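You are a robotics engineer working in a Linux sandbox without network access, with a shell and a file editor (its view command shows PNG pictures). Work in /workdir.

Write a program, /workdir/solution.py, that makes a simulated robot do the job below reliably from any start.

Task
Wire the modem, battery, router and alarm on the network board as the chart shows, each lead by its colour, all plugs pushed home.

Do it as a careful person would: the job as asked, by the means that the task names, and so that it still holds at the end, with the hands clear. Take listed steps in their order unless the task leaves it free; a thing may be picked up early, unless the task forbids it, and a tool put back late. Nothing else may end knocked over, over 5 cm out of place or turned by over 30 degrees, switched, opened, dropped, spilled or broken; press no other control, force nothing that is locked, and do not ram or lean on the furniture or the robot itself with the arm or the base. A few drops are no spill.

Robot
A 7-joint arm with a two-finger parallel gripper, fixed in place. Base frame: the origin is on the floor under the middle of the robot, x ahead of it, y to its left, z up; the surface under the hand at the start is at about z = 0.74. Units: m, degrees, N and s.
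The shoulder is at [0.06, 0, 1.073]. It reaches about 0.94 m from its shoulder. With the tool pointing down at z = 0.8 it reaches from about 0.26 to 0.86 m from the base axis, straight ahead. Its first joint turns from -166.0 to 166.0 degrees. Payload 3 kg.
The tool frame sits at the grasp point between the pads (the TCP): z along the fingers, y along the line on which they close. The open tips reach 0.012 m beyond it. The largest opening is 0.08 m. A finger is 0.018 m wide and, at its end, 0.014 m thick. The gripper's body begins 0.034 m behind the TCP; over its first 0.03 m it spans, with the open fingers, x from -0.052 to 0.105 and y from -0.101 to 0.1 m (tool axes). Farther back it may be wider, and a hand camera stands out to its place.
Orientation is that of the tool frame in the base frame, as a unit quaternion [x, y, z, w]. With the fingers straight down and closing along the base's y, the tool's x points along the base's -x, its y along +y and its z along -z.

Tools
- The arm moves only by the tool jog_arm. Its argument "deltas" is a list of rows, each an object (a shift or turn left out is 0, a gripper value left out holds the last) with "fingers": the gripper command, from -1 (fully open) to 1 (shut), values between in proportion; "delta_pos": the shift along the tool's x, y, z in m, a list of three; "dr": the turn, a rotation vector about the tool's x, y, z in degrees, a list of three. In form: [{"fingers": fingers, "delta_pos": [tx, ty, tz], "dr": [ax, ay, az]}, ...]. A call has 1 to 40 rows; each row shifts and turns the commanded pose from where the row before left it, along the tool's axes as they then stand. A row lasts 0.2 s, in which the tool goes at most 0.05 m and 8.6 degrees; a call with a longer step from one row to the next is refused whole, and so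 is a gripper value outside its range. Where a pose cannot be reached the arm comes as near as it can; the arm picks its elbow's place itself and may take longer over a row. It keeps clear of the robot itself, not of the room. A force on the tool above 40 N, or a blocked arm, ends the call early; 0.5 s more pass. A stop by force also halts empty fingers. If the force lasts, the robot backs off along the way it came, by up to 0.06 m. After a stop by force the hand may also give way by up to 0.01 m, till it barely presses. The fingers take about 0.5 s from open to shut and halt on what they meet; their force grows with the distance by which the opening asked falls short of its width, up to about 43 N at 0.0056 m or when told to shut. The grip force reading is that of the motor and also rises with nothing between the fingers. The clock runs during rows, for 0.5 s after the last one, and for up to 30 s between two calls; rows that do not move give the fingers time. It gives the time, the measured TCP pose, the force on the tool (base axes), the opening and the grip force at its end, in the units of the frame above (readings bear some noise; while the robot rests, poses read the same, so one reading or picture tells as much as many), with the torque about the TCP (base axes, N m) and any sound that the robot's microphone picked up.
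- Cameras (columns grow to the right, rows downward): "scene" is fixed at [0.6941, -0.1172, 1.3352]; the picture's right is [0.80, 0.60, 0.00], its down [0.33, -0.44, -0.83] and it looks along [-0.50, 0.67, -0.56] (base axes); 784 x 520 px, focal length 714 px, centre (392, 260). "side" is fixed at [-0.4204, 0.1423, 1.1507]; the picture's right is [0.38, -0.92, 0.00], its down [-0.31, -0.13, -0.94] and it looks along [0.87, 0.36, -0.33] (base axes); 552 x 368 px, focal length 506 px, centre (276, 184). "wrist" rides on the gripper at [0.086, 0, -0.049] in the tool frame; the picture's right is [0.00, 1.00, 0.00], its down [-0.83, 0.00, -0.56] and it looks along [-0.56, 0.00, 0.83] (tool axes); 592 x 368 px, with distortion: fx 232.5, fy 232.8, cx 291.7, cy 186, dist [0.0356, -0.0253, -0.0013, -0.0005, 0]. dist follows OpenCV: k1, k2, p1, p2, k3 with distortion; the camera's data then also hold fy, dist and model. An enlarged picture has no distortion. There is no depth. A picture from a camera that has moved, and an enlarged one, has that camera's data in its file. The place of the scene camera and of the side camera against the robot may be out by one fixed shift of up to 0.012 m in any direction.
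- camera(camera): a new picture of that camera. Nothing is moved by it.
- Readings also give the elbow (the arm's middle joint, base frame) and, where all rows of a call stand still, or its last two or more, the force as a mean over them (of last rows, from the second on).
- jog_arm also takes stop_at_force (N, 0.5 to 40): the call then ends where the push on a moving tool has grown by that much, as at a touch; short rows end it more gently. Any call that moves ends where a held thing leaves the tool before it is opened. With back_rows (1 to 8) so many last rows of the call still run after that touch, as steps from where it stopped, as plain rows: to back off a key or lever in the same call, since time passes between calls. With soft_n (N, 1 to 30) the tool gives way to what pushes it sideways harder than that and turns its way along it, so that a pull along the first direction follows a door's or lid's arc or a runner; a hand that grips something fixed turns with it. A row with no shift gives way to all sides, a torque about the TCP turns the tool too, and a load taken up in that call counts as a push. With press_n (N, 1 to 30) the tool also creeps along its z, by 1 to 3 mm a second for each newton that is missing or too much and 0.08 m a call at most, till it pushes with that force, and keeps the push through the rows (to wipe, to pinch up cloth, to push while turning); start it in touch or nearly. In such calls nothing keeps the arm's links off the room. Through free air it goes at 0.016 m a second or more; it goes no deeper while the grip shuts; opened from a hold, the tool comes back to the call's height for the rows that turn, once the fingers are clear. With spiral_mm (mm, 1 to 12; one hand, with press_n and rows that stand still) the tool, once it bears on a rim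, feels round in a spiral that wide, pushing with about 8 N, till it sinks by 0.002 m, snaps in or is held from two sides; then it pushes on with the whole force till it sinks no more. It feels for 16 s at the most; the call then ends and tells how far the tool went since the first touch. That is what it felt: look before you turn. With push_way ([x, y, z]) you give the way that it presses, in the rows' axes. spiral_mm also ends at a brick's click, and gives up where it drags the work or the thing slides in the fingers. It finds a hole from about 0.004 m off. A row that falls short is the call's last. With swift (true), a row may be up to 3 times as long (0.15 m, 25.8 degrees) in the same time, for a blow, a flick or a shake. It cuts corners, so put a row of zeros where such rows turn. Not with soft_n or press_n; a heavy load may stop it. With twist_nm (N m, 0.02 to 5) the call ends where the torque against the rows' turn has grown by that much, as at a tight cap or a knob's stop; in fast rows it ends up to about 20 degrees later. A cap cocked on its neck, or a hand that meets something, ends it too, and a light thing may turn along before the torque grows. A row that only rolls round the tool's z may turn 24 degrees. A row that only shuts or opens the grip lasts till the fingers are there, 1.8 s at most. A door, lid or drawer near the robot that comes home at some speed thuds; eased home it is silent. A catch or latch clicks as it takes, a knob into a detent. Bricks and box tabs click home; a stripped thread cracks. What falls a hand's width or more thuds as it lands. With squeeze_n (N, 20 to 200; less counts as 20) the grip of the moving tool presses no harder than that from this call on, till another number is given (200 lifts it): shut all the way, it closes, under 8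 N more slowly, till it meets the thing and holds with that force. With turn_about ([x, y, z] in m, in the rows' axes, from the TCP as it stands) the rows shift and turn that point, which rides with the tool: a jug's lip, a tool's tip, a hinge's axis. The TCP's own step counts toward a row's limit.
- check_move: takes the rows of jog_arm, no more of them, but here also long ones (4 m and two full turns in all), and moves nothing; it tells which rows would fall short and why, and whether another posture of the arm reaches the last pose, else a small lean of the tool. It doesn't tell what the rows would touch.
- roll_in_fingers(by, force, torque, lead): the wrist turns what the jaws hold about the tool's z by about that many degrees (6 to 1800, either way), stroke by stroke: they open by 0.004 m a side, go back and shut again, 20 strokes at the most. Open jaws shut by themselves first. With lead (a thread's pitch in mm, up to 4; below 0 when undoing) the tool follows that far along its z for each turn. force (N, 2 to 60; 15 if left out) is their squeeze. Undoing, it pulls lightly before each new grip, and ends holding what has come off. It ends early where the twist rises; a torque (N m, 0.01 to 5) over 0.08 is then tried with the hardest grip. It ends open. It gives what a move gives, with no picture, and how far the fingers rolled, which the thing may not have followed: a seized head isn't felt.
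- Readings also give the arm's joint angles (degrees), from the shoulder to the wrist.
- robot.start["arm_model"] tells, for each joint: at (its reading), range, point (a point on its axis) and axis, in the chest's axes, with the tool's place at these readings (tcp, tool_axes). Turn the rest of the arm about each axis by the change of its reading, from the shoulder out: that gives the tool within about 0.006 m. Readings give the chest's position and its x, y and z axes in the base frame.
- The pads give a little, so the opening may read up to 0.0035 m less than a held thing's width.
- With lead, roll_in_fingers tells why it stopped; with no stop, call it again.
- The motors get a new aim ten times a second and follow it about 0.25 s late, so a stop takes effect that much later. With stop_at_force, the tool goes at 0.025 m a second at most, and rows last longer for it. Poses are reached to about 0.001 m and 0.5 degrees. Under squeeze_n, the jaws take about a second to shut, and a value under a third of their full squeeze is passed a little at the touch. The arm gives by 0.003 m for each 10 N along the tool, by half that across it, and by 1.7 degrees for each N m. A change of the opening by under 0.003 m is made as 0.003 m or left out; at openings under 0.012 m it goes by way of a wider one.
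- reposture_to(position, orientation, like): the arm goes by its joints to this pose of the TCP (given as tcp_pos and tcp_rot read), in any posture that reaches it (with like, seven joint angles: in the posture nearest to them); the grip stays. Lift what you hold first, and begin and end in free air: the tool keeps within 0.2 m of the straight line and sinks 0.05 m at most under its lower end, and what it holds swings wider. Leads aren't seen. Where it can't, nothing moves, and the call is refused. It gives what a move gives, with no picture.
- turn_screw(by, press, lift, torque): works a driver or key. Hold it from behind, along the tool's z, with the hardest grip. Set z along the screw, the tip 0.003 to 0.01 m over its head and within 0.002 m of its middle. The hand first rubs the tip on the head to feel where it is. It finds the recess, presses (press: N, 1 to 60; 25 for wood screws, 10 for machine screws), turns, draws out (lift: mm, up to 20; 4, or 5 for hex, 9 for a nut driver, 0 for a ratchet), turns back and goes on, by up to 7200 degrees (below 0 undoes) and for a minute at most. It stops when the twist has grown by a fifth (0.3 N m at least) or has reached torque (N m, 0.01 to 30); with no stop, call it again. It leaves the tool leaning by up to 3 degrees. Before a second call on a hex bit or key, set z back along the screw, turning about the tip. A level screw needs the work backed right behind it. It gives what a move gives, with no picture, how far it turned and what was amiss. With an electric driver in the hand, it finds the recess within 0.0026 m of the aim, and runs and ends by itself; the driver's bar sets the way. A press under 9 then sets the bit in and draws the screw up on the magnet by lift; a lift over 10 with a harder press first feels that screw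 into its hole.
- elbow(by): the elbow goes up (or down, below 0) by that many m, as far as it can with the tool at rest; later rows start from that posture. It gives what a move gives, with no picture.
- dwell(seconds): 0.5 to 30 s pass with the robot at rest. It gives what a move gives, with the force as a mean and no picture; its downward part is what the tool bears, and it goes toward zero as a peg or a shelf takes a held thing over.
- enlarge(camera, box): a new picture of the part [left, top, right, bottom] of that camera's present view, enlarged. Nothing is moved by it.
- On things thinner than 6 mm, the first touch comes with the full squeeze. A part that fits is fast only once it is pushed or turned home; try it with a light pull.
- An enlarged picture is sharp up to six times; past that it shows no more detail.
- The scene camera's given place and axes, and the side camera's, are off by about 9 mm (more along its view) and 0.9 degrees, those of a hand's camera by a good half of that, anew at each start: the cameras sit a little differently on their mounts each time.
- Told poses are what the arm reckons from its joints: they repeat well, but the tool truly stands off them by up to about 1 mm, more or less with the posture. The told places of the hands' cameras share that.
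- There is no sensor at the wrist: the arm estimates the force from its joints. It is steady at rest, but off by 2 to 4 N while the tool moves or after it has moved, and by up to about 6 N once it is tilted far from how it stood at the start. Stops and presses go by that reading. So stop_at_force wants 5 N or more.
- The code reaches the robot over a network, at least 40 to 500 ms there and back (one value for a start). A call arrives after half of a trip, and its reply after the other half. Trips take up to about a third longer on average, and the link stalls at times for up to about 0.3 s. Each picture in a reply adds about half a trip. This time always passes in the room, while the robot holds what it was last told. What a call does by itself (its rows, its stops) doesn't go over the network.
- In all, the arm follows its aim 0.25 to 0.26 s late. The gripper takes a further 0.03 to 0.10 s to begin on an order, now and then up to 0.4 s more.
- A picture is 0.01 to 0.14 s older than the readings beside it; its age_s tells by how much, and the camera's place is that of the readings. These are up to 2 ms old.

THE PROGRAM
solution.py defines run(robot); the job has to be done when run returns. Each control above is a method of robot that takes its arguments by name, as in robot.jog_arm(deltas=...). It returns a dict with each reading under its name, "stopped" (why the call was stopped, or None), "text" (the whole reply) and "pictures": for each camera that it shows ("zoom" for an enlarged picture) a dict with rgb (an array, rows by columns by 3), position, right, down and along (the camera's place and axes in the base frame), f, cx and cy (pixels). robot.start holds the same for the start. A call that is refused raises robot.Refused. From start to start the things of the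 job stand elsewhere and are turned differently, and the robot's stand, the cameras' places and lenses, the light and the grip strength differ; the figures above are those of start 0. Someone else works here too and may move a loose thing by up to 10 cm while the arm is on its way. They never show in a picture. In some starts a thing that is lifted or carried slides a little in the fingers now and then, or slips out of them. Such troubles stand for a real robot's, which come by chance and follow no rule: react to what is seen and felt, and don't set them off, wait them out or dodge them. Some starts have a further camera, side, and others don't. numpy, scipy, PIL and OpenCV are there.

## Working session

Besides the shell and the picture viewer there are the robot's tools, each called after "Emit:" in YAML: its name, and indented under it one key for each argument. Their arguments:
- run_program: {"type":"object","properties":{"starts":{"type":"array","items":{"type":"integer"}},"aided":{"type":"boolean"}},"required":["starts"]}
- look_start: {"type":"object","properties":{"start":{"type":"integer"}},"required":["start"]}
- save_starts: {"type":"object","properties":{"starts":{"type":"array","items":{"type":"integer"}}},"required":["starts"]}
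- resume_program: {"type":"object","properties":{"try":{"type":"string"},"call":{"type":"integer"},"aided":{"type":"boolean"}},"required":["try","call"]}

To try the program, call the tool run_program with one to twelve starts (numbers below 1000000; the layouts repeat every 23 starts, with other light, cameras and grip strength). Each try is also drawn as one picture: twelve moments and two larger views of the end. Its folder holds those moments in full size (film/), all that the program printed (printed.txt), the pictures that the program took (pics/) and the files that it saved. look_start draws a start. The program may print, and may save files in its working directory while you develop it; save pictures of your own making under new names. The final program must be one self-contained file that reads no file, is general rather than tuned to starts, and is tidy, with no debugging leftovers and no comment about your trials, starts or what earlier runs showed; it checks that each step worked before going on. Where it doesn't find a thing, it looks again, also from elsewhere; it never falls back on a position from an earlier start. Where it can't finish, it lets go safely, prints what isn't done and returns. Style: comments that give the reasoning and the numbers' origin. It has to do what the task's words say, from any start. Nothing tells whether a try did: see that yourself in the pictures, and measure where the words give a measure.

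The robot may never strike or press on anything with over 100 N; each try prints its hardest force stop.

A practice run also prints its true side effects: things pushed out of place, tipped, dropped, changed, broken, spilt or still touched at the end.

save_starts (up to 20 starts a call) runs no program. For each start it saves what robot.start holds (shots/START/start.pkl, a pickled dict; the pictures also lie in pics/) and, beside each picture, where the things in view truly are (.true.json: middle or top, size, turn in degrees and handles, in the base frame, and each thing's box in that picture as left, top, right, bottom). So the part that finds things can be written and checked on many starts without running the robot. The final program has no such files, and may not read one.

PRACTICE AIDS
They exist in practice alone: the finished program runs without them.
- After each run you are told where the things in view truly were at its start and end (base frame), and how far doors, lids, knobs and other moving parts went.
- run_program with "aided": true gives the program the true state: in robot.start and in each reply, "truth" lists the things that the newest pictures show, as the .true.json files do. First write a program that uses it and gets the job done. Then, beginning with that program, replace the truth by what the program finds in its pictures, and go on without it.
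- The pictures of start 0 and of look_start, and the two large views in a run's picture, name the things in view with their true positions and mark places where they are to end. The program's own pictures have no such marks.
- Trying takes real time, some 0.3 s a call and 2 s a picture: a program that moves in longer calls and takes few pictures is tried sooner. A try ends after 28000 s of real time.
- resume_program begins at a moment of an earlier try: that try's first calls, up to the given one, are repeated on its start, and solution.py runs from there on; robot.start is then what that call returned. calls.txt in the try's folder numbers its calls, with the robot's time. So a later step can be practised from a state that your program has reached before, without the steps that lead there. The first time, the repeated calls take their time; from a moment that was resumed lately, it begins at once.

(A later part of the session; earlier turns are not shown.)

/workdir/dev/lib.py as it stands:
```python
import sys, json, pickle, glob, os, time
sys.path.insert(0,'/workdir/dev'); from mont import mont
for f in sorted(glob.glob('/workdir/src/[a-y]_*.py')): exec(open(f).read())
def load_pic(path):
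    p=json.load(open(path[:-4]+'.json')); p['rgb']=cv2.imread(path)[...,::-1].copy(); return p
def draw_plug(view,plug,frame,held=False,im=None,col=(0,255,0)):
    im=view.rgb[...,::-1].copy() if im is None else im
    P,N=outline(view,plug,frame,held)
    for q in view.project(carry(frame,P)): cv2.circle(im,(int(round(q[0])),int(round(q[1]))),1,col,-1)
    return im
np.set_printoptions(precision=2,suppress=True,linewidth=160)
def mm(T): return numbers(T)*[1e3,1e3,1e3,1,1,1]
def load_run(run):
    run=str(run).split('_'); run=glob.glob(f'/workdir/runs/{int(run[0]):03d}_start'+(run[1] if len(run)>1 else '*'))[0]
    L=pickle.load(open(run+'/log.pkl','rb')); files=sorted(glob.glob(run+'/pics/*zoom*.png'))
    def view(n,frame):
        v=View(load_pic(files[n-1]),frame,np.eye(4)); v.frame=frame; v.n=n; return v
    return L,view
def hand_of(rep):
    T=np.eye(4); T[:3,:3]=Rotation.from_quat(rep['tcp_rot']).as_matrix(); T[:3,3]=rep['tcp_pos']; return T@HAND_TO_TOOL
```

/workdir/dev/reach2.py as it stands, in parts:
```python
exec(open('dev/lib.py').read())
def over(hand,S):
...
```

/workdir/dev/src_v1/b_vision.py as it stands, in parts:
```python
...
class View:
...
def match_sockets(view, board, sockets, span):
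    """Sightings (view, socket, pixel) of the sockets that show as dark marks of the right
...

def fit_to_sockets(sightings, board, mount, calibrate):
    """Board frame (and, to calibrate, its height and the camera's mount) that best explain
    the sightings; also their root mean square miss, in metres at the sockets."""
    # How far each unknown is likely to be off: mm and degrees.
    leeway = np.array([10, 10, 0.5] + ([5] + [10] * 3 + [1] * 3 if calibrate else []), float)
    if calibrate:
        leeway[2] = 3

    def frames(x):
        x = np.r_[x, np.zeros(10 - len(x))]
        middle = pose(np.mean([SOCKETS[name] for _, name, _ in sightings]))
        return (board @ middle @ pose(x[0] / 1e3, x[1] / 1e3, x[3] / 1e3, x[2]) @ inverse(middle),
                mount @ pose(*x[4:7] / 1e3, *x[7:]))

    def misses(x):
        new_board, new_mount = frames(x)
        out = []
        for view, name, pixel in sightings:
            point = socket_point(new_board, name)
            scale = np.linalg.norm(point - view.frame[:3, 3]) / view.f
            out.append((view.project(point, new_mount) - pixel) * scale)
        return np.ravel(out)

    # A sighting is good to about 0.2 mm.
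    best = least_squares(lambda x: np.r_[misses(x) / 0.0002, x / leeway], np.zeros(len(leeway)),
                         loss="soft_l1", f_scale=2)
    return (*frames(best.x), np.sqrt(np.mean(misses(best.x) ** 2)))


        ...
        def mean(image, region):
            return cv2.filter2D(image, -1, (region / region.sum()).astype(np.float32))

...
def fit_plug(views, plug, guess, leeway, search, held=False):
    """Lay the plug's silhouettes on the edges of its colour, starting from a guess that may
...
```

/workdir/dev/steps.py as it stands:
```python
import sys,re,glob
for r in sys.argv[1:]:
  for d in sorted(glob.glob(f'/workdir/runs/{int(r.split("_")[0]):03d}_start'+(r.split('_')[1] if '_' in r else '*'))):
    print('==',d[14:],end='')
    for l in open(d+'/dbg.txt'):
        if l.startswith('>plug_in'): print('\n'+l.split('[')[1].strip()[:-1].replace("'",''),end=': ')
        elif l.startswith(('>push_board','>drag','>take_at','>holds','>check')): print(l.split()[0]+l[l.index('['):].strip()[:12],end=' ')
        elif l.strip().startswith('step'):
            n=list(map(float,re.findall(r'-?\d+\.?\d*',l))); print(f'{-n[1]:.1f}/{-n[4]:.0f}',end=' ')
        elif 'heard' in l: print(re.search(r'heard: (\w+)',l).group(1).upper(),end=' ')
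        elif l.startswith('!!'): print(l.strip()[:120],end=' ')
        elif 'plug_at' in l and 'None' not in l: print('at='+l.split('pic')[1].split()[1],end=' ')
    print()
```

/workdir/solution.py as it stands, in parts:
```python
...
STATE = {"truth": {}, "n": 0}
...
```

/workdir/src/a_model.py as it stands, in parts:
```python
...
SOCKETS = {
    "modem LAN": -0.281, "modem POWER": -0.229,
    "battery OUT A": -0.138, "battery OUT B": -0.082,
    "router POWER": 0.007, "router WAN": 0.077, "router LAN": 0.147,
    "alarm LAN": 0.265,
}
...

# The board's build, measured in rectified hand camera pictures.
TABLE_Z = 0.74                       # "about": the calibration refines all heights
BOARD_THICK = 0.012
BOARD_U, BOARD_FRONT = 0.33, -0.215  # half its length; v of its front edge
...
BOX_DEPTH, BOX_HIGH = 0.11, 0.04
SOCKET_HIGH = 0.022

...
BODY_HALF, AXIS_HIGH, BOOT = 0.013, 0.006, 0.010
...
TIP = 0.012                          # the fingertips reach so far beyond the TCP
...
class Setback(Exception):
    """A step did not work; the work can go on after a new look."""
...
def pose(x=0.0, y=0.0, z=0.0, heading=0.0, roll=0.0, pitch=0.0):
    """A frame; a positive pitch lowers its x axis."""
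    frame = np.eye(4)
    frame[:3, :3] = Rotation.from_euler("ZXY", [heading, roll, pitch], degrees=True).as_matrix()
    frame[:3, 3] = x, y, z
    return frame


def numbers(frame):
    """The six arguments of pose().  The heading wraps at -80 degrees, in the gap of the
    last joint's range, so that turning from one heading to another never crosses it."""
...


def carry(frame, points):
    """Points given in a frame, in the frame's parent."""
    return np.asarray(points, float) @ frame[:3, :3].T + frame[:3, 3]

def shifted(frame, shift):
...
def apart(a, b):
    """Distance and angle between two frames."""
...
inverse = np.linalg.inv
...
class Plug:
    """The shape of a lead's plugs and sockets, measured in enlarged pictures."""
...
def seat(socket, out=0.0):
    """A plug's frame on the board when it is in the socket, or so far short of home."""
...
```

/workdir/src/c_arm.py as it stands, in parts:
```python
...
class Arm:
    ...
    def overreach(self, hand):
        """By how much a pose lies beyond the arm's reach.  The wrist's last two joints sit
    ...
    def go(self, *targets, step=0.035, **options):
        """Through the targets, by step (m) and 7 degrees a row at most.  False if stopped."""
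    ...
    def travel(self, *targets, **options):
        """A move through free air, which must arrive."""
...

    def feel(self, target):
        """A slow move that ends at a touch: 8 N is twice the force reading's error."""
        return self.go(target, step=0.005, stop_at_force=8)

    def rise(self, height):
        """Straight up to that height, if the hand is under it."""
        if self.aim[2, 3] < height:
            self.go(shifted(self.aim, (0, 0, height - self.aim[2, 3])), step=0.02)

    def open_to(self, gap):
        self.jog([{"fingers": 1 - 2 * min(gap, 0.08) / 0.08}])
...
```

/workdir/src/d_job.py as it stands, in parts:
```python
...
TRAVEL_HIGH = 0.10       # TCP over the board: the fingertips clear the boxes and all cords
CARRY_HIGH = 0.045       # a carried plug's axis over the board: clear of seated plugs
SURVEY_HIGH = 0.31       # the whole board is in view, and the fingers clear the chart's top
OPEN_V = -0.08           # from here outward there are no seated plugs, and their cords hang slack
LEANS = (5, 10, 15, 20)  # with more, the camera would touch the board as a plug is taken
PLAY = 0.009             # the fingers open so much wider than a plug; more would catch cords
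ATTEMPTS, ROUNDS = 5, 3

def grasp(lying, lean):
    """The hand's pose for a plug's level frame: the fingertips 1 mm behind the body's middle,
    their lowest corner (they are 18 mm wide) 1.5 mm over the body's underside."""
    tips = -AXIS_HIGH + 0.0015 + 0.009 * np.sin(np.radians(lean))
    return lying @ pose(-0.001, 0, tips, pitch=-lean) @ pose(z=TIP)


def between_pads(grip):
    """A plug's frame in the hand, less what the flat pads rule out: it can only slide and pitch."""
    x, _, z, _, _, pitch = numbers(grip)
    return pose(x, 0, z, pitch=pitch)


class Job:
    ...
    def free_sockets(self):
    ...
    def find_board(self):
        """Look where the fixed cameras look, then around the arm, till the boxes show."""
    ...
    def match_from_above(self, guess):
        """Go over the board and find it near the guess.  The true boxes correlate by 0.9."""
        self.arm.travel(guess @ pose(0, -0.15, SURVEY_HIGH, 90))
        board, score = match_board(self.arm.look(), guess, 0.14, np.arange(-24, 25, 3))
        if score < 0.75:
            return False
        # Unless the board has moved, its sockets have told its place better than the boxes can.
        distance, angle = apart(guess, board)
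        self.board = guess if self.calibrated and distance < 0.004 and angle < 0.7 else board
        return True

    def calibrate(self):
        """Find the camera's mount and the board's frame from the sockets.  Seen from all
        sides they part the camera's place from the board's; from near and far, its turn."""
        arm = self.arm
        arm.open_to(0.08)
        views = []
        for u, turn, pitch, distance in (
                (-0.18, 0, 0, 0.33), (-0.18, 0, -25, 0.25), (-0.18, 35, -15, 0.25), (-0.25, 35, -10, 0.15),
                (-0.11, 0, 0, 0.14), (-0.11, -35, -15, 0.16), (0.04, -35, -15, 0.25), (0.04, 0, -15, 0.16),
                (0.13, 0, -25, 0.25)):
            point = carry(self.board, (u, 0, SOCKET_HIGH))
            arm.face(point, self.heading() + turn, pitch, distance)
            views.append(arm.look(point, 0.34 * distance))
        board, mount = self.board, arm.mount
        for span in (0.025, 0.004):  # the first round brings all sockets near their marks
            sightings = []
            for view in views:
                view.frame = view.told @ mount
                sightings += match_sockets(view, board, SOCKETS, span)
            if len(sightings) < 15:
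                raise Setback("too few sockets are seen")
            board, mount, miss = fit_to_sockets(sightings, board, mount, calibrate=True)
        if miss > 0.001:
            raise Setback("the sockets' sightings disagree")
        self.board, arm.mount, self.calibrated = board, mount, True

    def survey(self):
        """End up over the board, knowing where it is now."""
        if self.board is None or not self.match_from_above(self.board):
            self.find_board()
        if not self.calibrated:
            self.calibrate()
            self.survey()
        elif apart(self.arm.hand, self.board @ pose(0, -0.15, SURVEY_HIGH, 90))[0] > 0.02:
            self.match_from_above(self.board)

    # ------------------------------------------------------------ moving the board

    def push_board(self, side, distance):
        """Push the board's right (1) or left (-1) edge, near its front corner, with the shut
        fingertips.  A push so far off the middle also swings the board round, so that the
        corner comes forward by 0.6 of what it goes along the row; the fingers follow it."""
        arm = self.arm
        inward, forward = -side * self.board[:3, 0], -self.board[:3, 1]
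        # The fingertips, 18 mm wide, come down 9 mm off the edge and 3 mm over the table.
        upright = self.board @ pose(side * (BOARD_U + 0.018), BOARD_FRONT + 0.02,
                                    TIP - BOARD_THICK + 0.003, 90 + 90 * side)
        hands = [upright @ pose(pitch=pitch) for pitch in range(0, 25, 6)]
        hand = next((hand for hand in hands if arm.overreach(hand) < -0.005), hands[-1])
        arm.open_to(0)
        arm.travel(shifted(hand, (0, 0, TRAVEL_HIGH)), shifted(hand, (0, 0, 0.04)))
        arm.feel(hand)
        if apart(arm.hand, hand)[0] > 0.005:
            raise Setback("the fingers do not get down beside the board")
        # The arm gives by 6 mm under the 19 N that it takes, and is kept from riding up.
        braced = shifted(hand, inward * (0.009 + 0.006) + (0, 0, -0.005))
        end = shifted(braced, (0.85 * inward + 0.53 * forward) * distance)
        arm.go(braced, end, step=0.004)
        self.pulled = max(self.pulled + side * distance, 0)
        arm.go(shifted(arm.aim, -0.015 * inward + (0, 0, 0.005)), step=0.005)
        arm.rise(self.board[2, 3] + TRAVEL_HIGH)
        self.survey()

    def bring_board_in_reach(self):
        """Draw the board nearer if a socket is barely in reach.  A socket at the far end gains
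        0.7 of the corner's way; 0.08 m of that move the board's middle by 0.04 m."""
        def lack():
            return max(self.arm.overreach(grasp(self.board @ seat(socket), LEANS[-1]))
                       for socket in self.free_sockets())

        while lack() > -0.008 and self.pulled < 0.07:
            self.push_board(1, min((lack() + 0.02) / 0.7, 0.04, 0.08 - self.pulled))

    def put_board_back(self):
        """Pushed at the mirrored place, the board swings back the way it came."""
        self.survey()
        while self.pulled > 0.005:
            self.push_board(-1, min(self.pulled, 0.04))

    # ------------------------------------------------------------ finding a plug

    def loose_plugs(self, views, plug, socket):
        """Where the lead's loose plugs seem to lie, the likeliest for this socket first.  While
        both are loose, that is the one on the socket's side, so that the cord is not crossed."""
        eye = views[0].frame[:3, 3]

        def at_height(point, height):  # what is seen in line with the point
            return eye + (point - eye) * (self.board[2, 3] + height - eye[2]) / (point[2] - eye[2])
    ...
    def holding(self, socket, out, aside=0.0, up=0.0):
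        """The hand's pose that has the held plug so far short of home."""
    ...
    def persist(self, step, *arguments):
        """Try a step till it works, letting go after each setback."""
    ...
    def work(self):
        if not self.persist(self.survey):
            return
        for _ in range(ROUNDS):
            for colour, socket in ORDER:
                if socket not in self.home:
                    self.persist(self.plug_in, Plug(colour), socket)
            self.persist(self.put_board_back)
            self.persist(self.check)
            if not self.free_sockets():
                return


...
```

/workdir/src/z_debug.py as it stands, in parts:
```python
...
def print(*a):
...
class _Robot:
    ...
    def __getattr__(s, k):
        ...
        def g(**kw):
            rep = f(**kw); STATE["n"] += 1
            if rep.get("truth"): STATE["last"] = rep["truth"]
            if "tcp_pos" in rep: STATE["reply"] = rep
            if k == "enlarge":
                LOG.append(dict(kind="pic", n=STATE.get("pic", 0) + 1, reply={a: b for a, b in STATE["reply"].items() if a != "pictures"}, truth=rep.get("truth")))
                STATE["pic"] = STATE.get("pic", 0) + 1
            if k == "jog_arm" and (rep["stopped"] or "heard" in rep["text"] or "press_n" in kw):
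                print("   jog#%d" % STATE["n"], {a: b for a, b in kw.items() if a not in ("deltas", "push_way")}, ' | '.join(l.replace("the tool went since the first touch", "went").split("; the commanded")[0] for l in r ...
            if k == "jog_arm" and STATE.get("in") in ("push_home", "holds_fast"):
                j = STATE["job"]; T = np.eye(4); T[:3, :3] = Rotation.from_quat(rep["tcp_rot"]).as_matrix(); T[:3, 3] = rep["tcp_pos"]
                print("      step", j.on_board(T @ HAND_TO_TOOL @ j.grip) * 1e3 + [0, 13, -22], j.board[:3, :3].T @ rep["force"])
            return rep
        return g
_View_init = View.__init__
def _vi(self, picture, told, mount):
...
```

```bash
cd /workdir && python3 dev/steps.py 10_7 10_9 | cut -c1-330; grep -n -E "push_board|stopped in|board pic" runs/010_start9/dbg.txt | grep -v "press_n" | cut -c1-250 | (head -14; echo ...; tail -14); grep -n -B2 -A2 "40 N\|force" runs/010_start7/dbg.txt | grep -v "press_n\|heard" | grep "jog#" | cut -c1-300
```

```text
== 010_start7
black, modem POWER: >push_board[1, 0.04] 3.2/4 3.1/7 3.1/10 1.6/8 0.2/8 SNAP -0.7/8 -1.1/10 -1.1/11 -1.3/16 -1.2/4 
black, battery OUT A: 5.2/4 5.2/4 5.2/8 5.2/10 3.4/8 SNAP 2.3/8 1.1/8 0.9/11 0.8/15 0.8/0 
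white, battery OUT B: 3.0/5 2.9/7 2.9/8 2.9/12 1.0/8 SNAP -0.7/8 -1.2/9 -1.2/12 -1.1/15 -1.0/-0 
white, router POWER: 1.2/4 1.2/4 1.2/8 0.2/8 SNAP -1.1/8 -1.3/11 -1.2/12 -1.3/16 -1.3/0 
red, modem LAN: 4.3/5 4.2/8 4.2/9 3.6/10 3.1/12 SNAP 0.4/8 -0.6/9 -1.0/10 -1.0/13 -1.0/2 
red, router WAN: 4.3/3 4.3/6 4.1/10 4.1/11 3.7/12 SNAP 0.8/8 0.5/8 -0.5/8 -0.5/10 -0.5/4 
blue, alarm LAN: 3.5/5 3.5/7 3.5/10 3.4/14 3.4/14 3.3/14 1.6/11 -0.7/10 -0.8/10 -1.9/11 SNAP -3.6/9 -4.4/10 -5.3/11 -6.4/12 -6.4/5 
blue, router LAN: 4.2/3 4.2/8 4.1/8 4.0/11 3.4/12 3.0/14 SNAP 0.4/8 -1.1/8 -1.1/12 -1.2/11 -1.2/3 >push_board[-1, 0.04] >check[] at=2.8 at=2.3 at=2.2 at=2.1 at=2.9 at=1.6 at=0.7 at=1.0 
== 010_start9
black, modem POWER: >push_board[1, 0.04] >push_board[1, np.float 2.3/4 2.3/8 2.3/11 0.3/8 SNAP -0.5/8 -1.5/8 -1.8/10 -1.8/13 -1.8/4 
black, battery OUT A: 2.4/2 2.4/6 2.4/9 2.1/12 SNAP -1.1/7 -1.7/7 -1.7/10 -1.8/12 -1.8/2 
white, battery OUT B: 3.9/4 3.9/6 3.8/9 1.7/7 1.3/6 SNAP 0.1/7 -0.4/8 -0.4/13 -0.5/14 -0.5/4 
white, router POWER: 3.9/2 3.8/6 3.8/9 3.9/11 SNAP 1.3/8 1.0/8 0.0/8 0.0/11 0.0/1 
red, modem LAN: 0.7/3 0.7/7 0.7/10 0.4/12 -1.7/6 SNAP -3.2/6 -3.6/9 -3.7/10 -3.7/14 -3.7/1 
red, router WAN: 3.7/4 3.7/7 3.7/9 2.3/8 2.1/9 SNAP 0.2/9 -0.3/10 -0.3/12 -0.3/16 -0.3/3 
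blue, alarm LAN: 3.1/3 3.0/6 3.0/8 2.9/10 2.9/10 0.3/8 SNAP -0.9/8 -1.4/9 -1.5/11 -1.6/14 -1.6/1 
blue, router LAN: 3.8/5 3.8/7 3.8/10 3.7/15 3.7/15 3.7/17 2.1/14 1.5/16 -0.7/12 -1.6/12 SNAP -3.3/9 -3.3/11 -3.4/13 -3.9/16 -3.8/2 >push_board[-1, 0.04] >push_board[-1, np.floa >check[] at=1.8 at=-0.3 at=1.3 at=1.0 at=1.7 at=0.5 at=-0.3 at=0.1 
1:   board pic1 [441.7 578.3 752.    0.1] score 0.90 
2:   board pic2 [443.2 584.6 752.    0.1] score 0.95 ([0.435, 0.538, 0.766], -1.0)
5:   board pic12 [436.4 583.8 749.7  -0.7] score 0.95 ([0.435, 0.538, 0.766], -1.0)
7:   board pic13 [436.5 583.8 749.7  -0.7] score 0.95 ([0.435, 0.538, 0.766], -1.0)
8:>push_board call#28 t=29.2 [1, 0.04]
9:   jog#33 {} tcp_pos: [0.7444, 0.3625, 0.7541] | force: [-0.3, -0.4, 0.1] | finger_gap: 0.0 | stops so far: 1, the hardest at 40 N | stopped in row 4: the force on the tool passed its limit at 40 N (the readings are from after the stop)
10:   board pic14 [415.2 582.  749.7  -3.6] score 0.96 ([0.413, 0.537, 0.766], -4.0)
11:   board pic15 [417.6 582.  749.7  -3.7] score 0.96 ([0.413, 0.537, 0.766], -4.0)
12:>push_board call#38 t=49.8 [1, np.float64(0.018917411590875843)]
13:   board pic16 [405.6 582.2 749.7  -5.2] score 0.96 ([0.402, 0.536, 0.766], -5.0)
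20:   jog#56 {'stop_at_force': 8} tcp_pos: [0.1879, 0.5116, 0.7652] | force: [0.0, 0.5, -0.7] | finger_gap: 0.0209 | stops so far: 2, the hardest at 40 N | stopped in row 10: the force on the tool passed its limit at 40 N (the readings are from after
41:   board pic25 [406.9 581.4 749.7  -5.1] score 0.95 ([0.402, 0.536, 0.766], -5.0)
48:   jog#89 {'stop_at_force': 8} tcp_pos: [0.3668, 0.4499, 0.7681] | force: [-0.4, 0.8, 1.8] | finger_gap: 0.0202 | stops so far: 2, the hardest at 40 N | stopped in row 10: the force on the tool changed by as much as was asked
67:   board pic34 [406.8 580.9 749.7  -5.2] score 0.95 ([0.402, 0.536, 0.766], -5.0)
...
228:   jog#319 {} tcp_pos: [0.0847, 0.3891, 0.7528] | force: [-0.5, -0.1, -0.1] | finger_gap: 0.0 | stops so far: 1, the hardest at 40 N | stopped in row 15: the force on the tool passed its limit at 40 N (the readings are from after the stop)
```

```bash
cd /workdir && cat > dev/calz.py <<'E'
exec(open('dev/lib.py').read())
import multiprocessing as mp
src=open('src/b_vision.py').read()
def job(run):
    L,view=load_run(run)
    cal=[l for l in L if l['kind']=='sockets'][:2]
    M0=cal[1]['M']; B0=cal[1]['B']
    told={n:f@inverse(cal[0]['M']) for n,f in cal[1]['views']}
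    views=[]
    for n,t in told.items():
        v=view(n,t@M0); v.told=t; views.append(v)
    S=sum((match_sockets(v,B0,SOCKETS,0.004) for v in views),[])
    out=[]
    for zs,z0 in ((5,None),(0.01,0.752)):
        g=dict(globals()); exec(src.replace('([5] + [10] * 3','([%g] + [10] * 3'%zs),g)
        B=B0.copy()
        if z0: B[2,3]=z0
        B,M,miss=g['fit_to_sockets'](S,B,M0,True)
        E=[];H=[]
        for l in L:
            if l['kind']=='fit' and l['truth'] and (len(l['views'])==2 or (l['held'] and l['q']>0.8)):
                vs=[view(n,f@inverse(M0)@M) for n,f in l['views']]; p=Plug(l['colour'])
                F,q=fit_plug(vs,p,l['guess'],l['leeway'],l['search'],l['held'])
                e=F[:3,:3].T@(carry(F,(0.0015*p.network,0,0))-l['truth']['centre'])*1e3
                (H if l['held'] else E).append(e)
        out.append(f"z={B[2,3]*1e3:.1f} miss {miss*1e3:.2f} M={mm(M).round(1)} lying {np.mean(E,0).round(1)} sd{np.std(E,0).round(1)} held {np.mean(H,0).round(1)}")
    return run+'\n  '+'\n  '.join(out)
with mp.Pool(5) as P:
    for r in P.map(job,['9_1','9_5','9_6','9_8','10_2','10_3','10_4','10_7','10_9','10_11']): print(r)
E
nproc; time OMP_NUM_THREADS=1 python3 dev/calz.py
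```

```text
2
9_1
  z=750.0 miss 0.40 M=[-5.2 -1.8 -0.7  0.2 -0.4 -0.3] lying [ 0.1  0.2 -0.7] sd[0.5 0.4 0.5] held [ 0.3  0.3 -0.8]
  z=752.0 miss 0.41 M=[-5.2 -0.2 -1.9  0.2 -0.4 -0.4] lying [ 0.1 -0.   1.4] sd[0.4 0.4 0.4] held [0.9 0.2 0.7]
9_5
  z=751.8 miss 0.26 M=[-3.6 -1.9 -1.7 -0.1 -0.1 -0.4] lying [-0.2  0.4  1.2] sd[0.4 0.9 0.6] held [-0.1  0.1  0.4]
  z=752.0 miss 0.26 M=[-3.6 -1.7 -1.8 -0.1 -0.1 -0.4] lying [-0.2  0.4  1.4] sd[0.4 0.9 0.6] held [-0.1  0.1  0.6]
9_6
  z=751.4 miss 0.21 M=[ 6.2  3.5 10.   0.5 -0.4  0.7] lying [ 0.  -0.2  0.6] sd[0.4 0.3 0.4] held [ 0.4 -0.5  0.2]
  z=752.0 miss 0.21 M=[ 6.2  4.   9.6  0.5 -0.4  0.7] lying [ 0.1 -0.3  1.3] sd[0.4 0.3 0.4] held [ 0.6 -0.5  0.8]
9_8
  z=751.9 miss 0.36 M=[-1.3 -0.   0.3 -0.1  0.7 -0.2] lying [-0.   0.3  1.9] sd[0.2 0.3 0.6] held [0.8 0.  0.7]
  z=752.0 miss 0.36 M=[-1.3  0.   0.2 -0.1  0.7 -0.2] lying [-0.   0.3  2. ] sd[0.2 0.3 0.6] held [0.8 0.  0.8]
10_2
  z=751.7 miss 0.28 M=[-7.7  2.3  5.1  0.5  0.2 -0.1] lying [-0.  -0.1  0.9] sd[0.5 0.6 0.4] held [ 1.3 -0.3  0.5]
  z=752.0 miss 0.28 M=[-7.7  2.6  4.9  0.5  0.2 -0.1] lying [-0.  -0.1  1.3] sd[0.5 0.6 0.4] held [ 1.5 -0.3  0.7]
10_3
  z=751.3 miss 0.28 M=[-2.9  2.6 -5.3 -0.3  0.3 -0.3] lying [ 0.3 -0.1  0. ] sd[0.3 0.4 0.7] held [ 0.3 -0.2 -0.3]
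  z=752.0 miss 0.28 M=[-3.   3.1 -5.7 -0.3  0.3 -0.3] lying [ 0.3 -0.1  0.8] sd[0.3 0.4 0.7] held [ 0.6 -0.2  0.3]
10_4
  z=752.6 miss 0.28 M=[-1.3 -0.2 -5.4  0.2 -0.3 -0.2] lying [ 0.2 -0.1  1.8] sd[0.6 1.1 0.6] held [ 1.2 -0.1  1.6]
  z=752.0 miss 0.28 M=[-1.3 -0.7 -5.   0.2 -0.3 -0.2] lying [ 0.2 -0.1  1.1] sd[0.6 1.  0.6] held [ 1.  -0.   1.1]
10_7
  z=752.4 miss 0.31 M=[ 0.3 -2.2 -6.7 -0.4  0.2  0.3] lying [-0.   0.3  2.3] sd[0.4 0.6 0.4] held [1.1 0.7 1.1]
  z=752.0 miss 0.31 M=[ 0.3 -2.5 -6.4 -0.4  0.2  0.3] lying [-0.1  0.2  1.9] sd[0.4 0.7 0.4] held [1.  0.7 0.8]
10_9
  z=749.6 miss 0.32 M=[ 4.8  1.9 -0.9  0.3  0.6  0.1] lying [ 0.2 -0.1 -1.3] sd[0.7 0.6 0.4] held [ 0.8 -0.6 -1.4]
  z=752.0 miss 0.36 M=[ 4.6  3.7 -2.3  0.4  0.6  0.1] lying [ 0.2 -0.3  1.5] sd[0.8 0.6 0.4] held [ 1.6 -1.   0.6]
10_11
  z=750.0 miss 0.29 M=[ 2.5 -3.9 -6.3 -0.4 -0.3  0.1] lying [ 0.2  0.7 -1.6] sd[1.2 0.8 0.8] held [ 0.4  1.  -1.4]
  z=752.0 miss 0.32 M=[ 2.5 -2.4 -7.5 -0.3 -0.3  0. ] lying [0.1 0.5 0.6] sd[1.2 0.8 0.8] held [1.2 0.9 0.1]
real	0m14.766s
user	0m26.690s
sys	0m1.166s
```

```bash
cd /workdir && python3 - <<'E'
def sub(p,old,new):
    s=open(p).read(); assert s.count(old)==1,(p,old,s.count(old)); open(p,'w').write(s.replace(old,new))
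def between(p,a,b,new):
    s=open(p).read(); i=s.index(a); j=s.index(b,i); open(p,'w').write(s[:i]+new+s[j:])
A,B,C,D=['/workdir/src/'+n for n in('a_model.py','b_vision.py','c_arm.py','d_job.py')]
sub(A,'SOCKET_HIGH = 0.022','SOCKET_HIGH = 0.0212')
sub(A,'TABLE_Z = 0.74                       # "about": the calibration refines all heights\n','')
sub(A,"# The board's build,","TABLE_Z = 0.74  # from the task\n\n# The board's build,")
between(B,"    # How far each unknown","    def frames(x):",'''    # How far each unknown is likely to be off (mm and degrees): the board's u, v and heading,
    # then its height, which the table's gives, and the mount, as the task states its errors.
    leeway = np.array([10, 10, 3, 0.3, 5, 5, 5, 0.6, 0.6, 0.6] if calibrate else [10, 10, 0.5])

''')
sub(D,"board, mount, miss = fit_to_sockets(sightings, board, mount, calibrate=True)","board, mount, miss = fit_to_sockets(sightings, self.board, arm.mount, calibrate=True)")
between(C,"    def feel(self, target):","    def rise",'''    def feel(self, target):
        """A move that ends at a touch: 8 N is twice the force reading's error.  A stop comes
        0.25 s late, so the last 8 mm, where a touch is likely, go at under 8 mm a second."""
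        way = self.aim[:3, 3] - target[:3, 3]
        length = np.linalg.norm(way)
        if length > 0.01 and not self.go(shifted(target, way * 0.008 / length), step=0.003, stop_at_force=8):
            return False
        return self.go(target, step=0.0015, stop_at_force=8)

''')
between(D,"    def push_board(self, side, distance):","    # ------------------------------------------------------------ finding a plug",'''    def push_board(self, side, distance):
        """Push the board's right (1) or left (-1) edge, near its front corner, with the shut
        fingertips.  A push so far off the middle also swings the board round, so that the
        corner comes forward by 0.6 of what it goes along the row; the fingers follow it."""
        arm = self.arm
        inward = -side * self.board[:3, 0]
        way = 0.85 * inward - 0.53 * self.board[:3, 1]
        # The fingertips come down 9 mm off the edge, leaning no more than the reach demands.
        spot = pose(side * (BOARD_U + 0.018), BOARD_FRONT + 0.02, 0.002 - BOARD_THICK, 90 + 90 * side)
        hands = [tips_at(self.board @ spot, pitch) for pitch in range(0, 25, 6)]
        hand = next((hand for hand in hands if arm.overreach(hand) < -0.005), hands[-1])
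        arm.open_to(0)
        arm.travel(shifted(hand, (0, 0, TRAVEL_HIGH)), shifted(hand, (0, 0, 0.03)))
        arm.feel(hand)
        if apart(arm.hand, hand)[0] > 0.005:
            raise Setback("the fingers do not get down beside the board")
        # The push takes about 19 N.  The arm gives by 5 mm, and leaning fingers tend to ride up.
        sink = 0.0
        for gone in np.arange(-0.01, distance + 0.001, 0.005):
            shift = inward * (0.014 + min(gone, 0)) + way * max(gone, 0)
            if not arm.go(shifted(hand, shift - (0, 0, sink)), step=0.0025):
                break
            sink = np.clip(sink + arm.hand[2, 3] - hand[2, 3] - 0.001, 0, 0.008)
        arm.go(shifted(arm.hand, -0.008 * inward + (0, 0, 0.002)), step=0.005)
        arm.rise(self.board[2, 3] + TRAVEL_HIGH)
        before = self.board
        self.survey()
        moved = (self.board @ spot - before @ spot)[:3, 3] @ way
        self.pulled += side * np.clip(moved, 0, distance + 0.005)
        if moved < 0.004:
            raise Setback("the board does not move")

    def lack_of_reach(self, socket):
        return self.arm.overreach(grasp(self.board @ seat(socket), LEANS[-1]))

    def bring_board_in_reach(self):
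        """Draw the board nearer if a socket is barely in reach.  A socket at the far end gains
        0.7 of the corner's way; 0.08 m of that move the board's middle by 0.04 m."""
        self.survey()
        while self.pulled < 0.07:
            lack = max(map(self.lack_of_reach, self.free_sockets()))
            if lack < -0.008:
                return
            self.push_board(1, min((lack + 0.02) / 0.7, 0.04, 0.08 - self.pulled))

    def put_board_back(self):
        """Pushed at the mirrored place, the board swings back the way it came."""
        self.survey()
        while self.pulled > 0.01:
            self.push_board(-1, min(self.pulled, 0.04))

''')
between(D,"def grasp(lying, lean):","def between_pads",'''def tips_at(frame, pitch):
    """The pitched hand's pose that has the fingertips, which are 18 mm wide, over a frame's
    origin, with their lowest corner at its height."""
    return frame @ pose(z=0.009 * abs(np.sin(np.radians(pitch))), pitch=pitch) @ pose(z=TIP)


def grasp(lying, lean):
    """The hand's pose for a plug's level frame: 1 mm behind the body's middle, to keep off
    the box, and 1.5 mm over its underside, to keep off the board."""
    return tips_at(lying @ pose(-0.001, 0, 0.0015 - AXIS_HIGH), -lean)


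''')
sub(D,'''        self.survey()
        self.bring_board_in_reach()
        out =''','''        self.survey()
        if self.lack_of_reach(socket) > 0:
            self.bring_board_in_reach()
        out =''')
sub(D,'''        for _ in range(ROUNDS):
''','''        for _ in range(ROUNDS):
            self.persist(self.bring_board_in_reach)
''')
sub(D,'''        if self.board is None or not self.match_from_above(self.board):
            self.find_board()
        if not self.calibrated:
            self.calibrate()
            self.survey()
        elif apart(self.arm.hand, self.board @ pose(0, -0.15, SURVEY_HIGH, 90))[0] > 0.02:
            self.match_from_above(self.board)
''','''        if self.board is None or not self.match_from_above(self.board):
            self.find_board()
        if not self.calibrated:
            self.calibrate()
        if apart(self.arm.hand, self.board @ OVERLOOK)[0] > 0.03:
            self.match_from_above(self.board)
''')
sub(D,"self.arm.travel(guess @ pose(0, -0.15, SURVEY_HIGH, 90))","self.arm.travel(guess @ OVERLOOK)")
sub(D,"SURVEY_HIGH = 0.31       # the whole board is in view, and the fingers clear the chart's top\n","SURVEY_HIGH = 0.31       # the whole board is in view, and the fingers clear the chart's top\nOVERLOOK = pose(0, -0.15, SURVEY_HIGH, 90)\n")
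E
cat > src/z_faults.py <<'E'

# ---- fault injection (development only): FAULTS[(socket)] = kind, first attempt only
FAULTS = {}
_done = set()
def _fault(job, socket, where):
    k = FAULTS.get(socket)
    if not k or socket in _done or k[0] != where: return
    _done.add(socket); print("!! FAULT", socket, k); k[1](job, socket)
def drop(job, socket): job.arm.open_to(job.arm.gap + 0.004); job.arm.open_to(0)
def half_drop(f):
    def g(job, socket):
        a = numbers(job.arm.aim); b = numbers(job.holding(socket, 0.04, 0.0, 0.036)); job.arm.travel(pose(*(a + (b - a) * f)), step=0.015); drop(job, socket)
    return g
def lay(u, v, h):
    def g(job, socket):
        T = job.board @ pose(u, v, 0.006, h) @ inverse(job.grip)
        job.arm.travel(shifted(T, (0, 0, 0.05)), step=0.015); job.arm.feel(T); job.arm.open_to(job.arm.gap + 0.003); job.grip = None
        job.arm.rise(0.85); raise Setback("laid")
    return g
def near_box(v):
    def g(job, socket):
        P = numbers(inverse(job.board) @ job.arm.hand @ job.grip); h = 0 if P[3] < 90 else 180
        T = job.board @ pose(P[0], -0.04, 0.006, h) @ inverse(job.grip); arm = job.arm
        arm.travel(shifted(T, (0, 0, 0.05)), step=0.015); arm.feel(T); arm.open_to(arm.gap + 0.003); job.grip = None; arm.rise(0.85); arm.open_to(0)
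        T = tips_at(job.board @ pose(P[0], -0.062, 0.002, 90), 0)
        arm.travel(shifted(T, (0, 0, 0.05))); arm.feel(T); arm.go(shifted(T, job.board[:3, 1] * (v - 0.0165 + 0.062)), step=0.003); arm.go(T); arm.rise(0.85)
        raise Setback("laid near box")
    return g
def leave(job, socket): raise Setback("left in socket")
_ss = Job.sight_socket
def _ss2(self, socket):
    STATE["socket"] = socket; _fault(self, socket, "lifted"); _ss(self, socket); _fault(self, socket, "sighted")
Job.sight_socket = _ss2
_en = Job.enter
def _en2(self, plug, socket):
    _en(self, plug, socket); _fault(self, socket, "entered")
Job.enter = _en2
import os
E
cat > build.sh <<'E'
#!/bin/bash
# build.sh [debug ["python line setting FAULTS"]]
cd /workdir
cat src/[a-y]_*.py > solution.py
[ "$1" = debug ] && cat src/z_*.py >> solution.py && echo "$2" >> solution.py
python3 -m py_compile solution.py && wc -l solution.py; rm -rf __pycache__
E
./build.sh debug 'FAULTS = {"modem POWER": ("lifted", half_drop(0.5)), "battery OUT A": ("sighted", drop), "battery OUT B": ("entered", leave), "router POWER": ("lifted", half_drop(0.7)), "modem LAN": ("sighted", drop), "router WAN": ("lifted", half_drop(0.5)), "alarm LAN": ("sighted", drop), "router LAN": ("lifted", half_drop(0.6))}'
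```

```text
1190 solution.py
```

Emit:
run_program:
  starts: [9,30]
  aided: true

```text
start 9: the program ran to its end; ended at 846 s after 619 calls; force stops 1, the hardest at 40 N; side effects: none; picture: runs/011_start9/film.png
truly, at the start (base frame, m): red lead middle [0.435, 0.543, 0.754]; red network plug middle [0.172, 0.546, 0.758], turned 89.0 degrees; red network plug middle [0.699, 0.54, 0.758], turned -91.0 degrees; black lead middle [0.355, 0.496, 0.754]; black power plug middle [0.218, 0.497, 0.758], turned 89.0 degrees; black power plug middle [0.492, 0.494, 0.758], turned -91.0 degrees; blue lead middle [0.494, 0.446, 0.755]; blue network plug middle [0.306, 0.448, 0.758], turned 89.0 degrees; blue network plug middle [0.683, 0.444, 0.758], turned -91.0 degrees; white lead middle [0.414, 0.399, 0.754]; white power plug middle [0.267, 0.401, 0.758], turned 89.0 degrees; white power plug middle [0.561, 0.397, 0.758], turned -91.0 degrees
truly, at the end (base frame, m): red lead middle [0.327, 0.464, 0.76]; red network plug middle [0.152, 0.573, 0.773], turned -1.0 degrees; red network plug middle [0.51, 0.566, 0.773], turned -1.0 degrees; black lead middle [0.254, 0.496, 0.766]; black power plug middle [0.204, 0.57, 0.773], turned -2.0 degrees; black power plug middle [0.295, 0.568, 0.773], turned 0.0 degrees; blue lead middle [0.628, 0.465, 0.762]; blue network plug middle [0.58, 0.565, 0.773], turned -1.0 degrees; blue network plug middle [0.698, 0.563, 0.773], turned -1.0 degrees; white lead middle [0.401, 0.488, 0.762]; white power plug middle [0.351, 0.568, 0.773], turned -1.0 degrees; white power plug middle [0.44, 0.566, 0.773], turned 0.0 degrees; network board middle [0.432, 0.534, 0.766], turned -1.0 degrees
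Setback: the fingers do not hold the black plug.
Setback: the fingers do not hold the black plug.
Setback: left in socket.
Setback: the fingers do not hold the white plug.
Setback: the fingers do not hold the red plug.
Setback: the fingers do not get round the red plug.
Setback: the fingers do not hold the red plug.
Setback: the fingers do not hold the blue plug.
Setback: the plug sits wrong in the fingers for alarm LAN.
Setback: the fingers do not hold the blue plug.
All eight plugs are home.

start 30: the program ran to its end; ended at 1082 s after 617 calls; force stops 3, the hardest at 40 N; side effects: none; picture: runs/011_start30/film.png
truly, at the start (base frame, m): red lead middle [0.425, 0.547, 0.754]; red network plug middle [0.162, 0.544, 0.758], turned 91.0 degrees; red network plug middle [0.689, 0.55, 0.758], turned -89.0 degrees; black lead middle [0.346, 0.498, 0.754]; black power plug middle [0.209, 0.497, 0.758], turned 91.0 degrees; black power plug middle [0.483, 0.5, 0.758], turned -89.0 degrees; blue lead middle [0.486, 0.452, 0.755]; blue network plug middle [0.298, 0.45, 0.758], turned 91.0 degrees; blue network plug middle [0.675, 0.454, 0.758], turned -89.0 degrees; white lead middle [0.407, 0.403, 0.754]; white power plug middle [0.26, 0.401, 0.758], turned 91.0 degrees; white power plug middle [0.554, 0.404, 0.758], turned -89.0 degrees
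truly, at the end (base frame, m): red lead middle [0.321, 0.463, 0.76]; red network plug middle [0.143, 0.566, 0.773], turned 1.0 degrees; red network plug middle [0.5, 0.572, 0.773], turned 0.0 degrees; black lead middle [0.248, 0.492, 0.765]; black power plug middle [0.195, 0.565, 0.773], turned 0.0 degrees; black power plug middle [0.286, 0.567, 0.773], turned 1.0 degrees; blue lead middle [0.621, 0.474, 0.762]; blue network plug middle [0.571, 0.573, 0.773], turned 1.0 degrees; blue network plug middle [0.689, 0.575, 0.773], turned 1.0 degrees; white lead middle [0.394, 0.489, 0.762]; white power plug middle [0.342, 0.567, 0.773], turned 1.0 degrees; white power plug middle [0.431, 0.569, 0.773], turned 2.0 degrees; network board middle [0.424, 0.537, 0.766], turned 1.0 degrees
Setback: the fingers do not hold the black plug.
Setback: the fingers do not hold the black plug.
Setback: left in socket.
Setback: the fingers do not hold the white plug.
Setback: the fingers do not hold the red plug.
Setback: the fingers do not get round the red plug.
Setback: the fingers do not hold the red plug.
Setback: the fingers do not hold the blue plug.
Setback: the fingers do not hold the blue plug.
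Setback: the board does not move.
All eight plugs are home.
```

```bash
cd /workdir && cat > dev/stops.py <<'E'
import sys,glob,re
for r in sys.argv[1:]:
  for d in sorted(glob.glob(f'/workdir/runs/{int(r.split("_")[0]):03d}_start'+(r.split('_')[1] if '_' in r else '*'))):
    print('==',d[14:]); ctx=''; pi=''
    for l in open(d+'/dbg.txt'):
        if l.startswith('>'): ctx=l.split()[0]
        if l.startswith('>plug_in'): pi=l[l.index('['):].strip()
        if 'jog#' in l and 'stopped in' in l and 'press_n' not in l and ('as was asked' not in l or 'all' in sys.argv[0]):
            print(pi,ctx,re.sub(r'stops so far[^|]*\| ','',l.strip())[:230])
        if l.startswith('!! Set'): print('   ',pi,l.strip()[:130])
E
python3 dev/stops.py 11 | grep -v "do not hold"; grep -n -A22 "push_board.*\[-1" runs/011_start30/dbg.txt | grep -v plug_at | cut -c1-200 | head -20; grep -B8 -A12 ">drag_clear" runs/011_start9/dbg.txt | cut -c1-220
```

```text
== 011_start30
    ['white', 'battery OUT B'] !! Setback ('left in socket',) call#214 pic 60
['red', 'modem LAN'] >drag_clear jog#336 {} tcp_pos: [0.0459, 0.5538, 0.7653] | force: [0.1, -0.2, -0.3] | finger_gap: 0.0 | stopped in row 7: the force on the tool passed its limit at 40 N (the readings are from after the stop)
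    ['red', 'modem LAN'] !! Setback ('the fingers do not get round the red plug',) call#336 pic 91
['blue', 'router LAN'] >push_board jog#569 {} tcp_pos: [0.0566, 0.4074, 0.7558] | force: [-3.0, 1.1, -0.2] | finger_gap: 0.0 | stopped in row 3: the force on the tool passed its limit at 40 N (the readings are from after the stop)
['blue', 'router LAN'] >push_board jog#582 {} tcp_pos: [0.062, 0.407, 0.7564] | force: [-0.3, -0.1, -2.2] | finger_gap: 0.0 | stopped in row 3: the force on the tool passed its limit at 40 N (the readings are from after the stop)
    ['blue', 'router LAN'] !! Setback ('the board does not move',) call#586 pic 151
== 011_start9
    ['white', 'battery OUT B'] !! Setback ('left in socket',) call#206 pic 56
['red', 'modem LAN'] >drag_clear jog#329 {} tcp_pos: [0.052, 0.566, 0.7695] | force: [-0.1, 0.9, 1.9] | finger_gap: 0.0 | stopped in row 5: the force on the tool passed its limit at 40 N (the readings are from after the stop)
    ['red', 'modem LAN'] !! Setback ('the fingers do not get round the red plug',) call#329 pic 87
    ['blue', 'alarm LAN'] !! Setback ('the plug sits wrong in the fingers for alarm LAN',) call#466 pic 126
348:>push_board call#559 t=983.6 [-1, 0.04]
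349-   jog#569 {} tcp_pos: [0.0566, 0.4074, 0.7558] | force: [-3.0, 1.1, -0.2] | finger_gap: 0.0 | stops so far: 2, the hardest at 40 N | stopped in row 3: the force on the tool passed its limit at 40
350-   board pic150 [404.2 588.9 752.7  -2.9] score 0.90 ([0.402, 0.543, 0.766], -2.0)
351:>push_board call#573 t=1010.8 [-1, 0.04]
352-   jog#582 {} tcp_pos: [0.062, 0.407, 0.7564] | force: [-0.3, -0.1, -2.2] | finger_gap: 0.0 | stops so far: 3, the hardest at 40 N | stopped in row 3: the force on the tool passed its limit at 40 
353-   board pic151 [407.9 587.8 752.7  -2.3] score 0.90 ([0.406, 0.542, 0.766], -2.0)
354-!! Setback ('the board does not move',) call#586 pic 151
355-Setback: the board does not move.
356->let_go call#586 t=1036.1 []
357-   board pic152 [407.2 588.9 752.7  -2.3] score 0.90 ([0.406, 0.542, 0.766], -2.0)
358:>push_board call#588 t=1038.3 [-1, 0.04]
359-   board pic153 [424.7 584.  752.7   0.6] score 0.90 ([0.424, 0.537, 0.766], 1.0)
360->check call#607 t=1073.0 []
361-   board pic154 [424.4 584.1 752.7   0.5] score 0.90 ([0.424, 0.537, 0.766], 1.0)
370-All eight plugs are home.
   board pic82 [407.6 583.9 752.1  -5.4] score 0.95 ([0.401, 0.538, 0.766], -5.0)
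   plug_at red modem LAN pic 83 None [0.19, 0.19, 0.01]
   spot pic[84, 85] [(0.97, [-340.0, -51.0, 120.0]), (0.94, [127.0, -56.0, 20.0])]
   spot pic[86] [(0.88, [3.0, 2.0, 120.0])]
   fit pic[86] held=False [ 53.3 571.7 747.9 117.6   0.4   8.5] d=[-0.9  2.4  1.8 -2.4  0.4  8.5] q=1.00 ERR [ 0.6 -1.  -0.2] dh 1.6 tilt 80 guessERR [ 1.9 -3.3 -1.6]
   fit pic[86, 87] held=False [ 53.2 571.4 748.3 116.4   0.8   9.5] d=[-0.3  0.2  0.3 -1.1  0.6  1. ] q=0.97 ERR [ 0.4 -0.8  0.1] dh 0.4 tilt 80 guessERR [ 0.7 -1.  -0.2]
>take call#320 t=441.7 ['red', 'modem LAN']
   jog#323 {'stop_at_force': 8} tcp_pos: [0.053, 0.5703, 0.7647] | force: [0.7, -1.3, 2.3] | finger_gap: 0.0239 | stopped in row 5: the force on the tool changed by as much as was asked
>drag_clear call#323 t=447.6 []
   jog#328 {'stop_at_force': 8} tcp_pos: [0.0533, 0.5751, 0.7654] | force: [1.0, 0.1, 2.0] | finger_gap: 0.0 | stopped in row 6: the force on the tool changed by as much as was asked
   jog#329 {} tcp_pos: [0.052, 0.566, 0.7695] | force: [-0.1, 0.9, 1.9] | finger_gap: 0.0 | stops so far: 1, the hardest at 40 N | stopped in row 5: the force on the tool passed its limit at 40 N (the readings are from a
!! Setback ('the fingers do not get round the red plug',) call#329 pic 87
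Setback: the fingers do not get round the red plug.
>let_go call#329 t=459.1 []
>plug_in call#330 t=460.7 ['red', 'modem LAN']
   board pic88 [406.9 583.9 752.1  -5.4] score 0.95 ([0.401, 0.538, 0.766], -5.0)
   plug_at red modem LAN pic 89 None [0.19, 0.19, 0.02]
   spot pic[90, 91] [(0.97, [-357.0, -51.0, 130.0]), (0.94, [127.0, -58.0, 10.0])]
   spot pic[92] [(0.99, [2.0, 1.0, 130.0])]
   fit pic[92] held=False [ 36.6 572.2 747.6 125.5   0.1   6.3] d=[-1.7  1.3  1.5 -4.5  0.1  6.3] q=1.00 ERR [ 1.3 -0.5 -0.4] dh 0.5 tilt 83 guessERR [ 3.3 -1.6 -1.5]
   fit pic[92, 93] held=False [ 36.6 572.  747.7 124.6   0.7   7.3] d=[-0.2  0.1  0.1 -0.9  0.7  0.9] q=0.96 ERR [ 1.2 -0.5 -0.3] dh -0.4 tilt 83 guessERR [ 1.4 -0.5 -0.4]
```

```bash
cd /workdir && python3 - <<'E'
p='/workdir/src/z_debug.py'; s=open(p).read()
s=s.replace('''            return rep
        return g
_View''','''            if k == "jog_arm" and STATE.get("in") in ("push_board", "drag_clear") and rep["tcp_pos"][2] < 0.78:
                j = STATE["job"]
                print("      push", carry(inverse(j.board), rep["tcp_pos"]) * 1e3, j.board[:3, :3].T @ rep["force"], rep["wrist_torque"], rep["stopped"] and rep["stopped"][:60])
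            return rep
        return g
_View''')
open(p,'w').write(s)
E
./build.sh debug 'def _work(self):
    self.survey()
    for side in (1, -1, 1, -1):
        try: self.push_board(side, 0.04)
        except Setback: pass
Job.work = _work'
```

```text
1198 solution.py
```

Emit:
run_program:
  starts: [30]
  aided: true

```text
start 30: the program ran to its end; ended at 175 s after 98 calls; force stops 2, the hardest at 40 N; side effects: none; picture: runs/012_start30/film.png
truly, at the start (base frame, m): red lead middle [0.425, 0.547, 0.754]; red network plug middle [0.162, 0.544, 0.758], turned 91.0 degrees; red network plug middle [0.689, 0.55, 0.758], turned -89.0 degrees; black lead middle [0.346, 0.498, 0.754]; black power plug middle [0.209, 0.497, 0.758], turned 91.0 degrees; black power plug middle [0.483, 0.5, 0.758], turned -89.0 degrees; blue lead middle [0.486, 0.452, 0.755]; blue network plug middle [0.298, 0.45, 0.758], turned 91.0 degrees; blue network plug middle [0.675, 0.454, 0.758], turned -89.0 degrees; white lead middle [0.407, 0.403, 0.754]; white power plug middle [0.26, 0.401, 0.758], turned 91.0 degrees; white power plug middle [0.554, 0.404, 0.758], turned -89.0 degrees
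truly, at the end (base frame, m): red lead middle [0.406, 0.542, 0.754]; red network plug middle [0.142, 0.551, 0.758], turned 88.0 degrees; red network plug middle [0.669, 0.534, 0.758], turned -92.0 degrees; black lead middle [0.323, 0.496, 0.754]; black power plug middle [0.187, 0.504, 0.758], turned 86.0 degrees; black power plug middle [0.46, 0.49, 0.758], turned -93.0 degrees; blue lead middle [0.463, 0.445, 0.755]; blue network plug middle [0.275, 0.45, 0.758], turned 89.0 degrees; blue network plug middle [0.652, 0.44, 0.758], turned -92.0 degrees; white lead middle [0.381, 0.399, 0.754]; white power plug middle [0.234, 0.405, 0.758], turned 87.0 degrees; white power plug middle [0.528, 0.393, 0.758], turned -92.0 degrees; network board middle [0.398, 0.536, 0.766], turned -3.0 degrees
Not done: the black plug in modem POWER, the black plug in battery OUT A, the white plug in battery OUT B, the white plug in router POWER, the red plu
```

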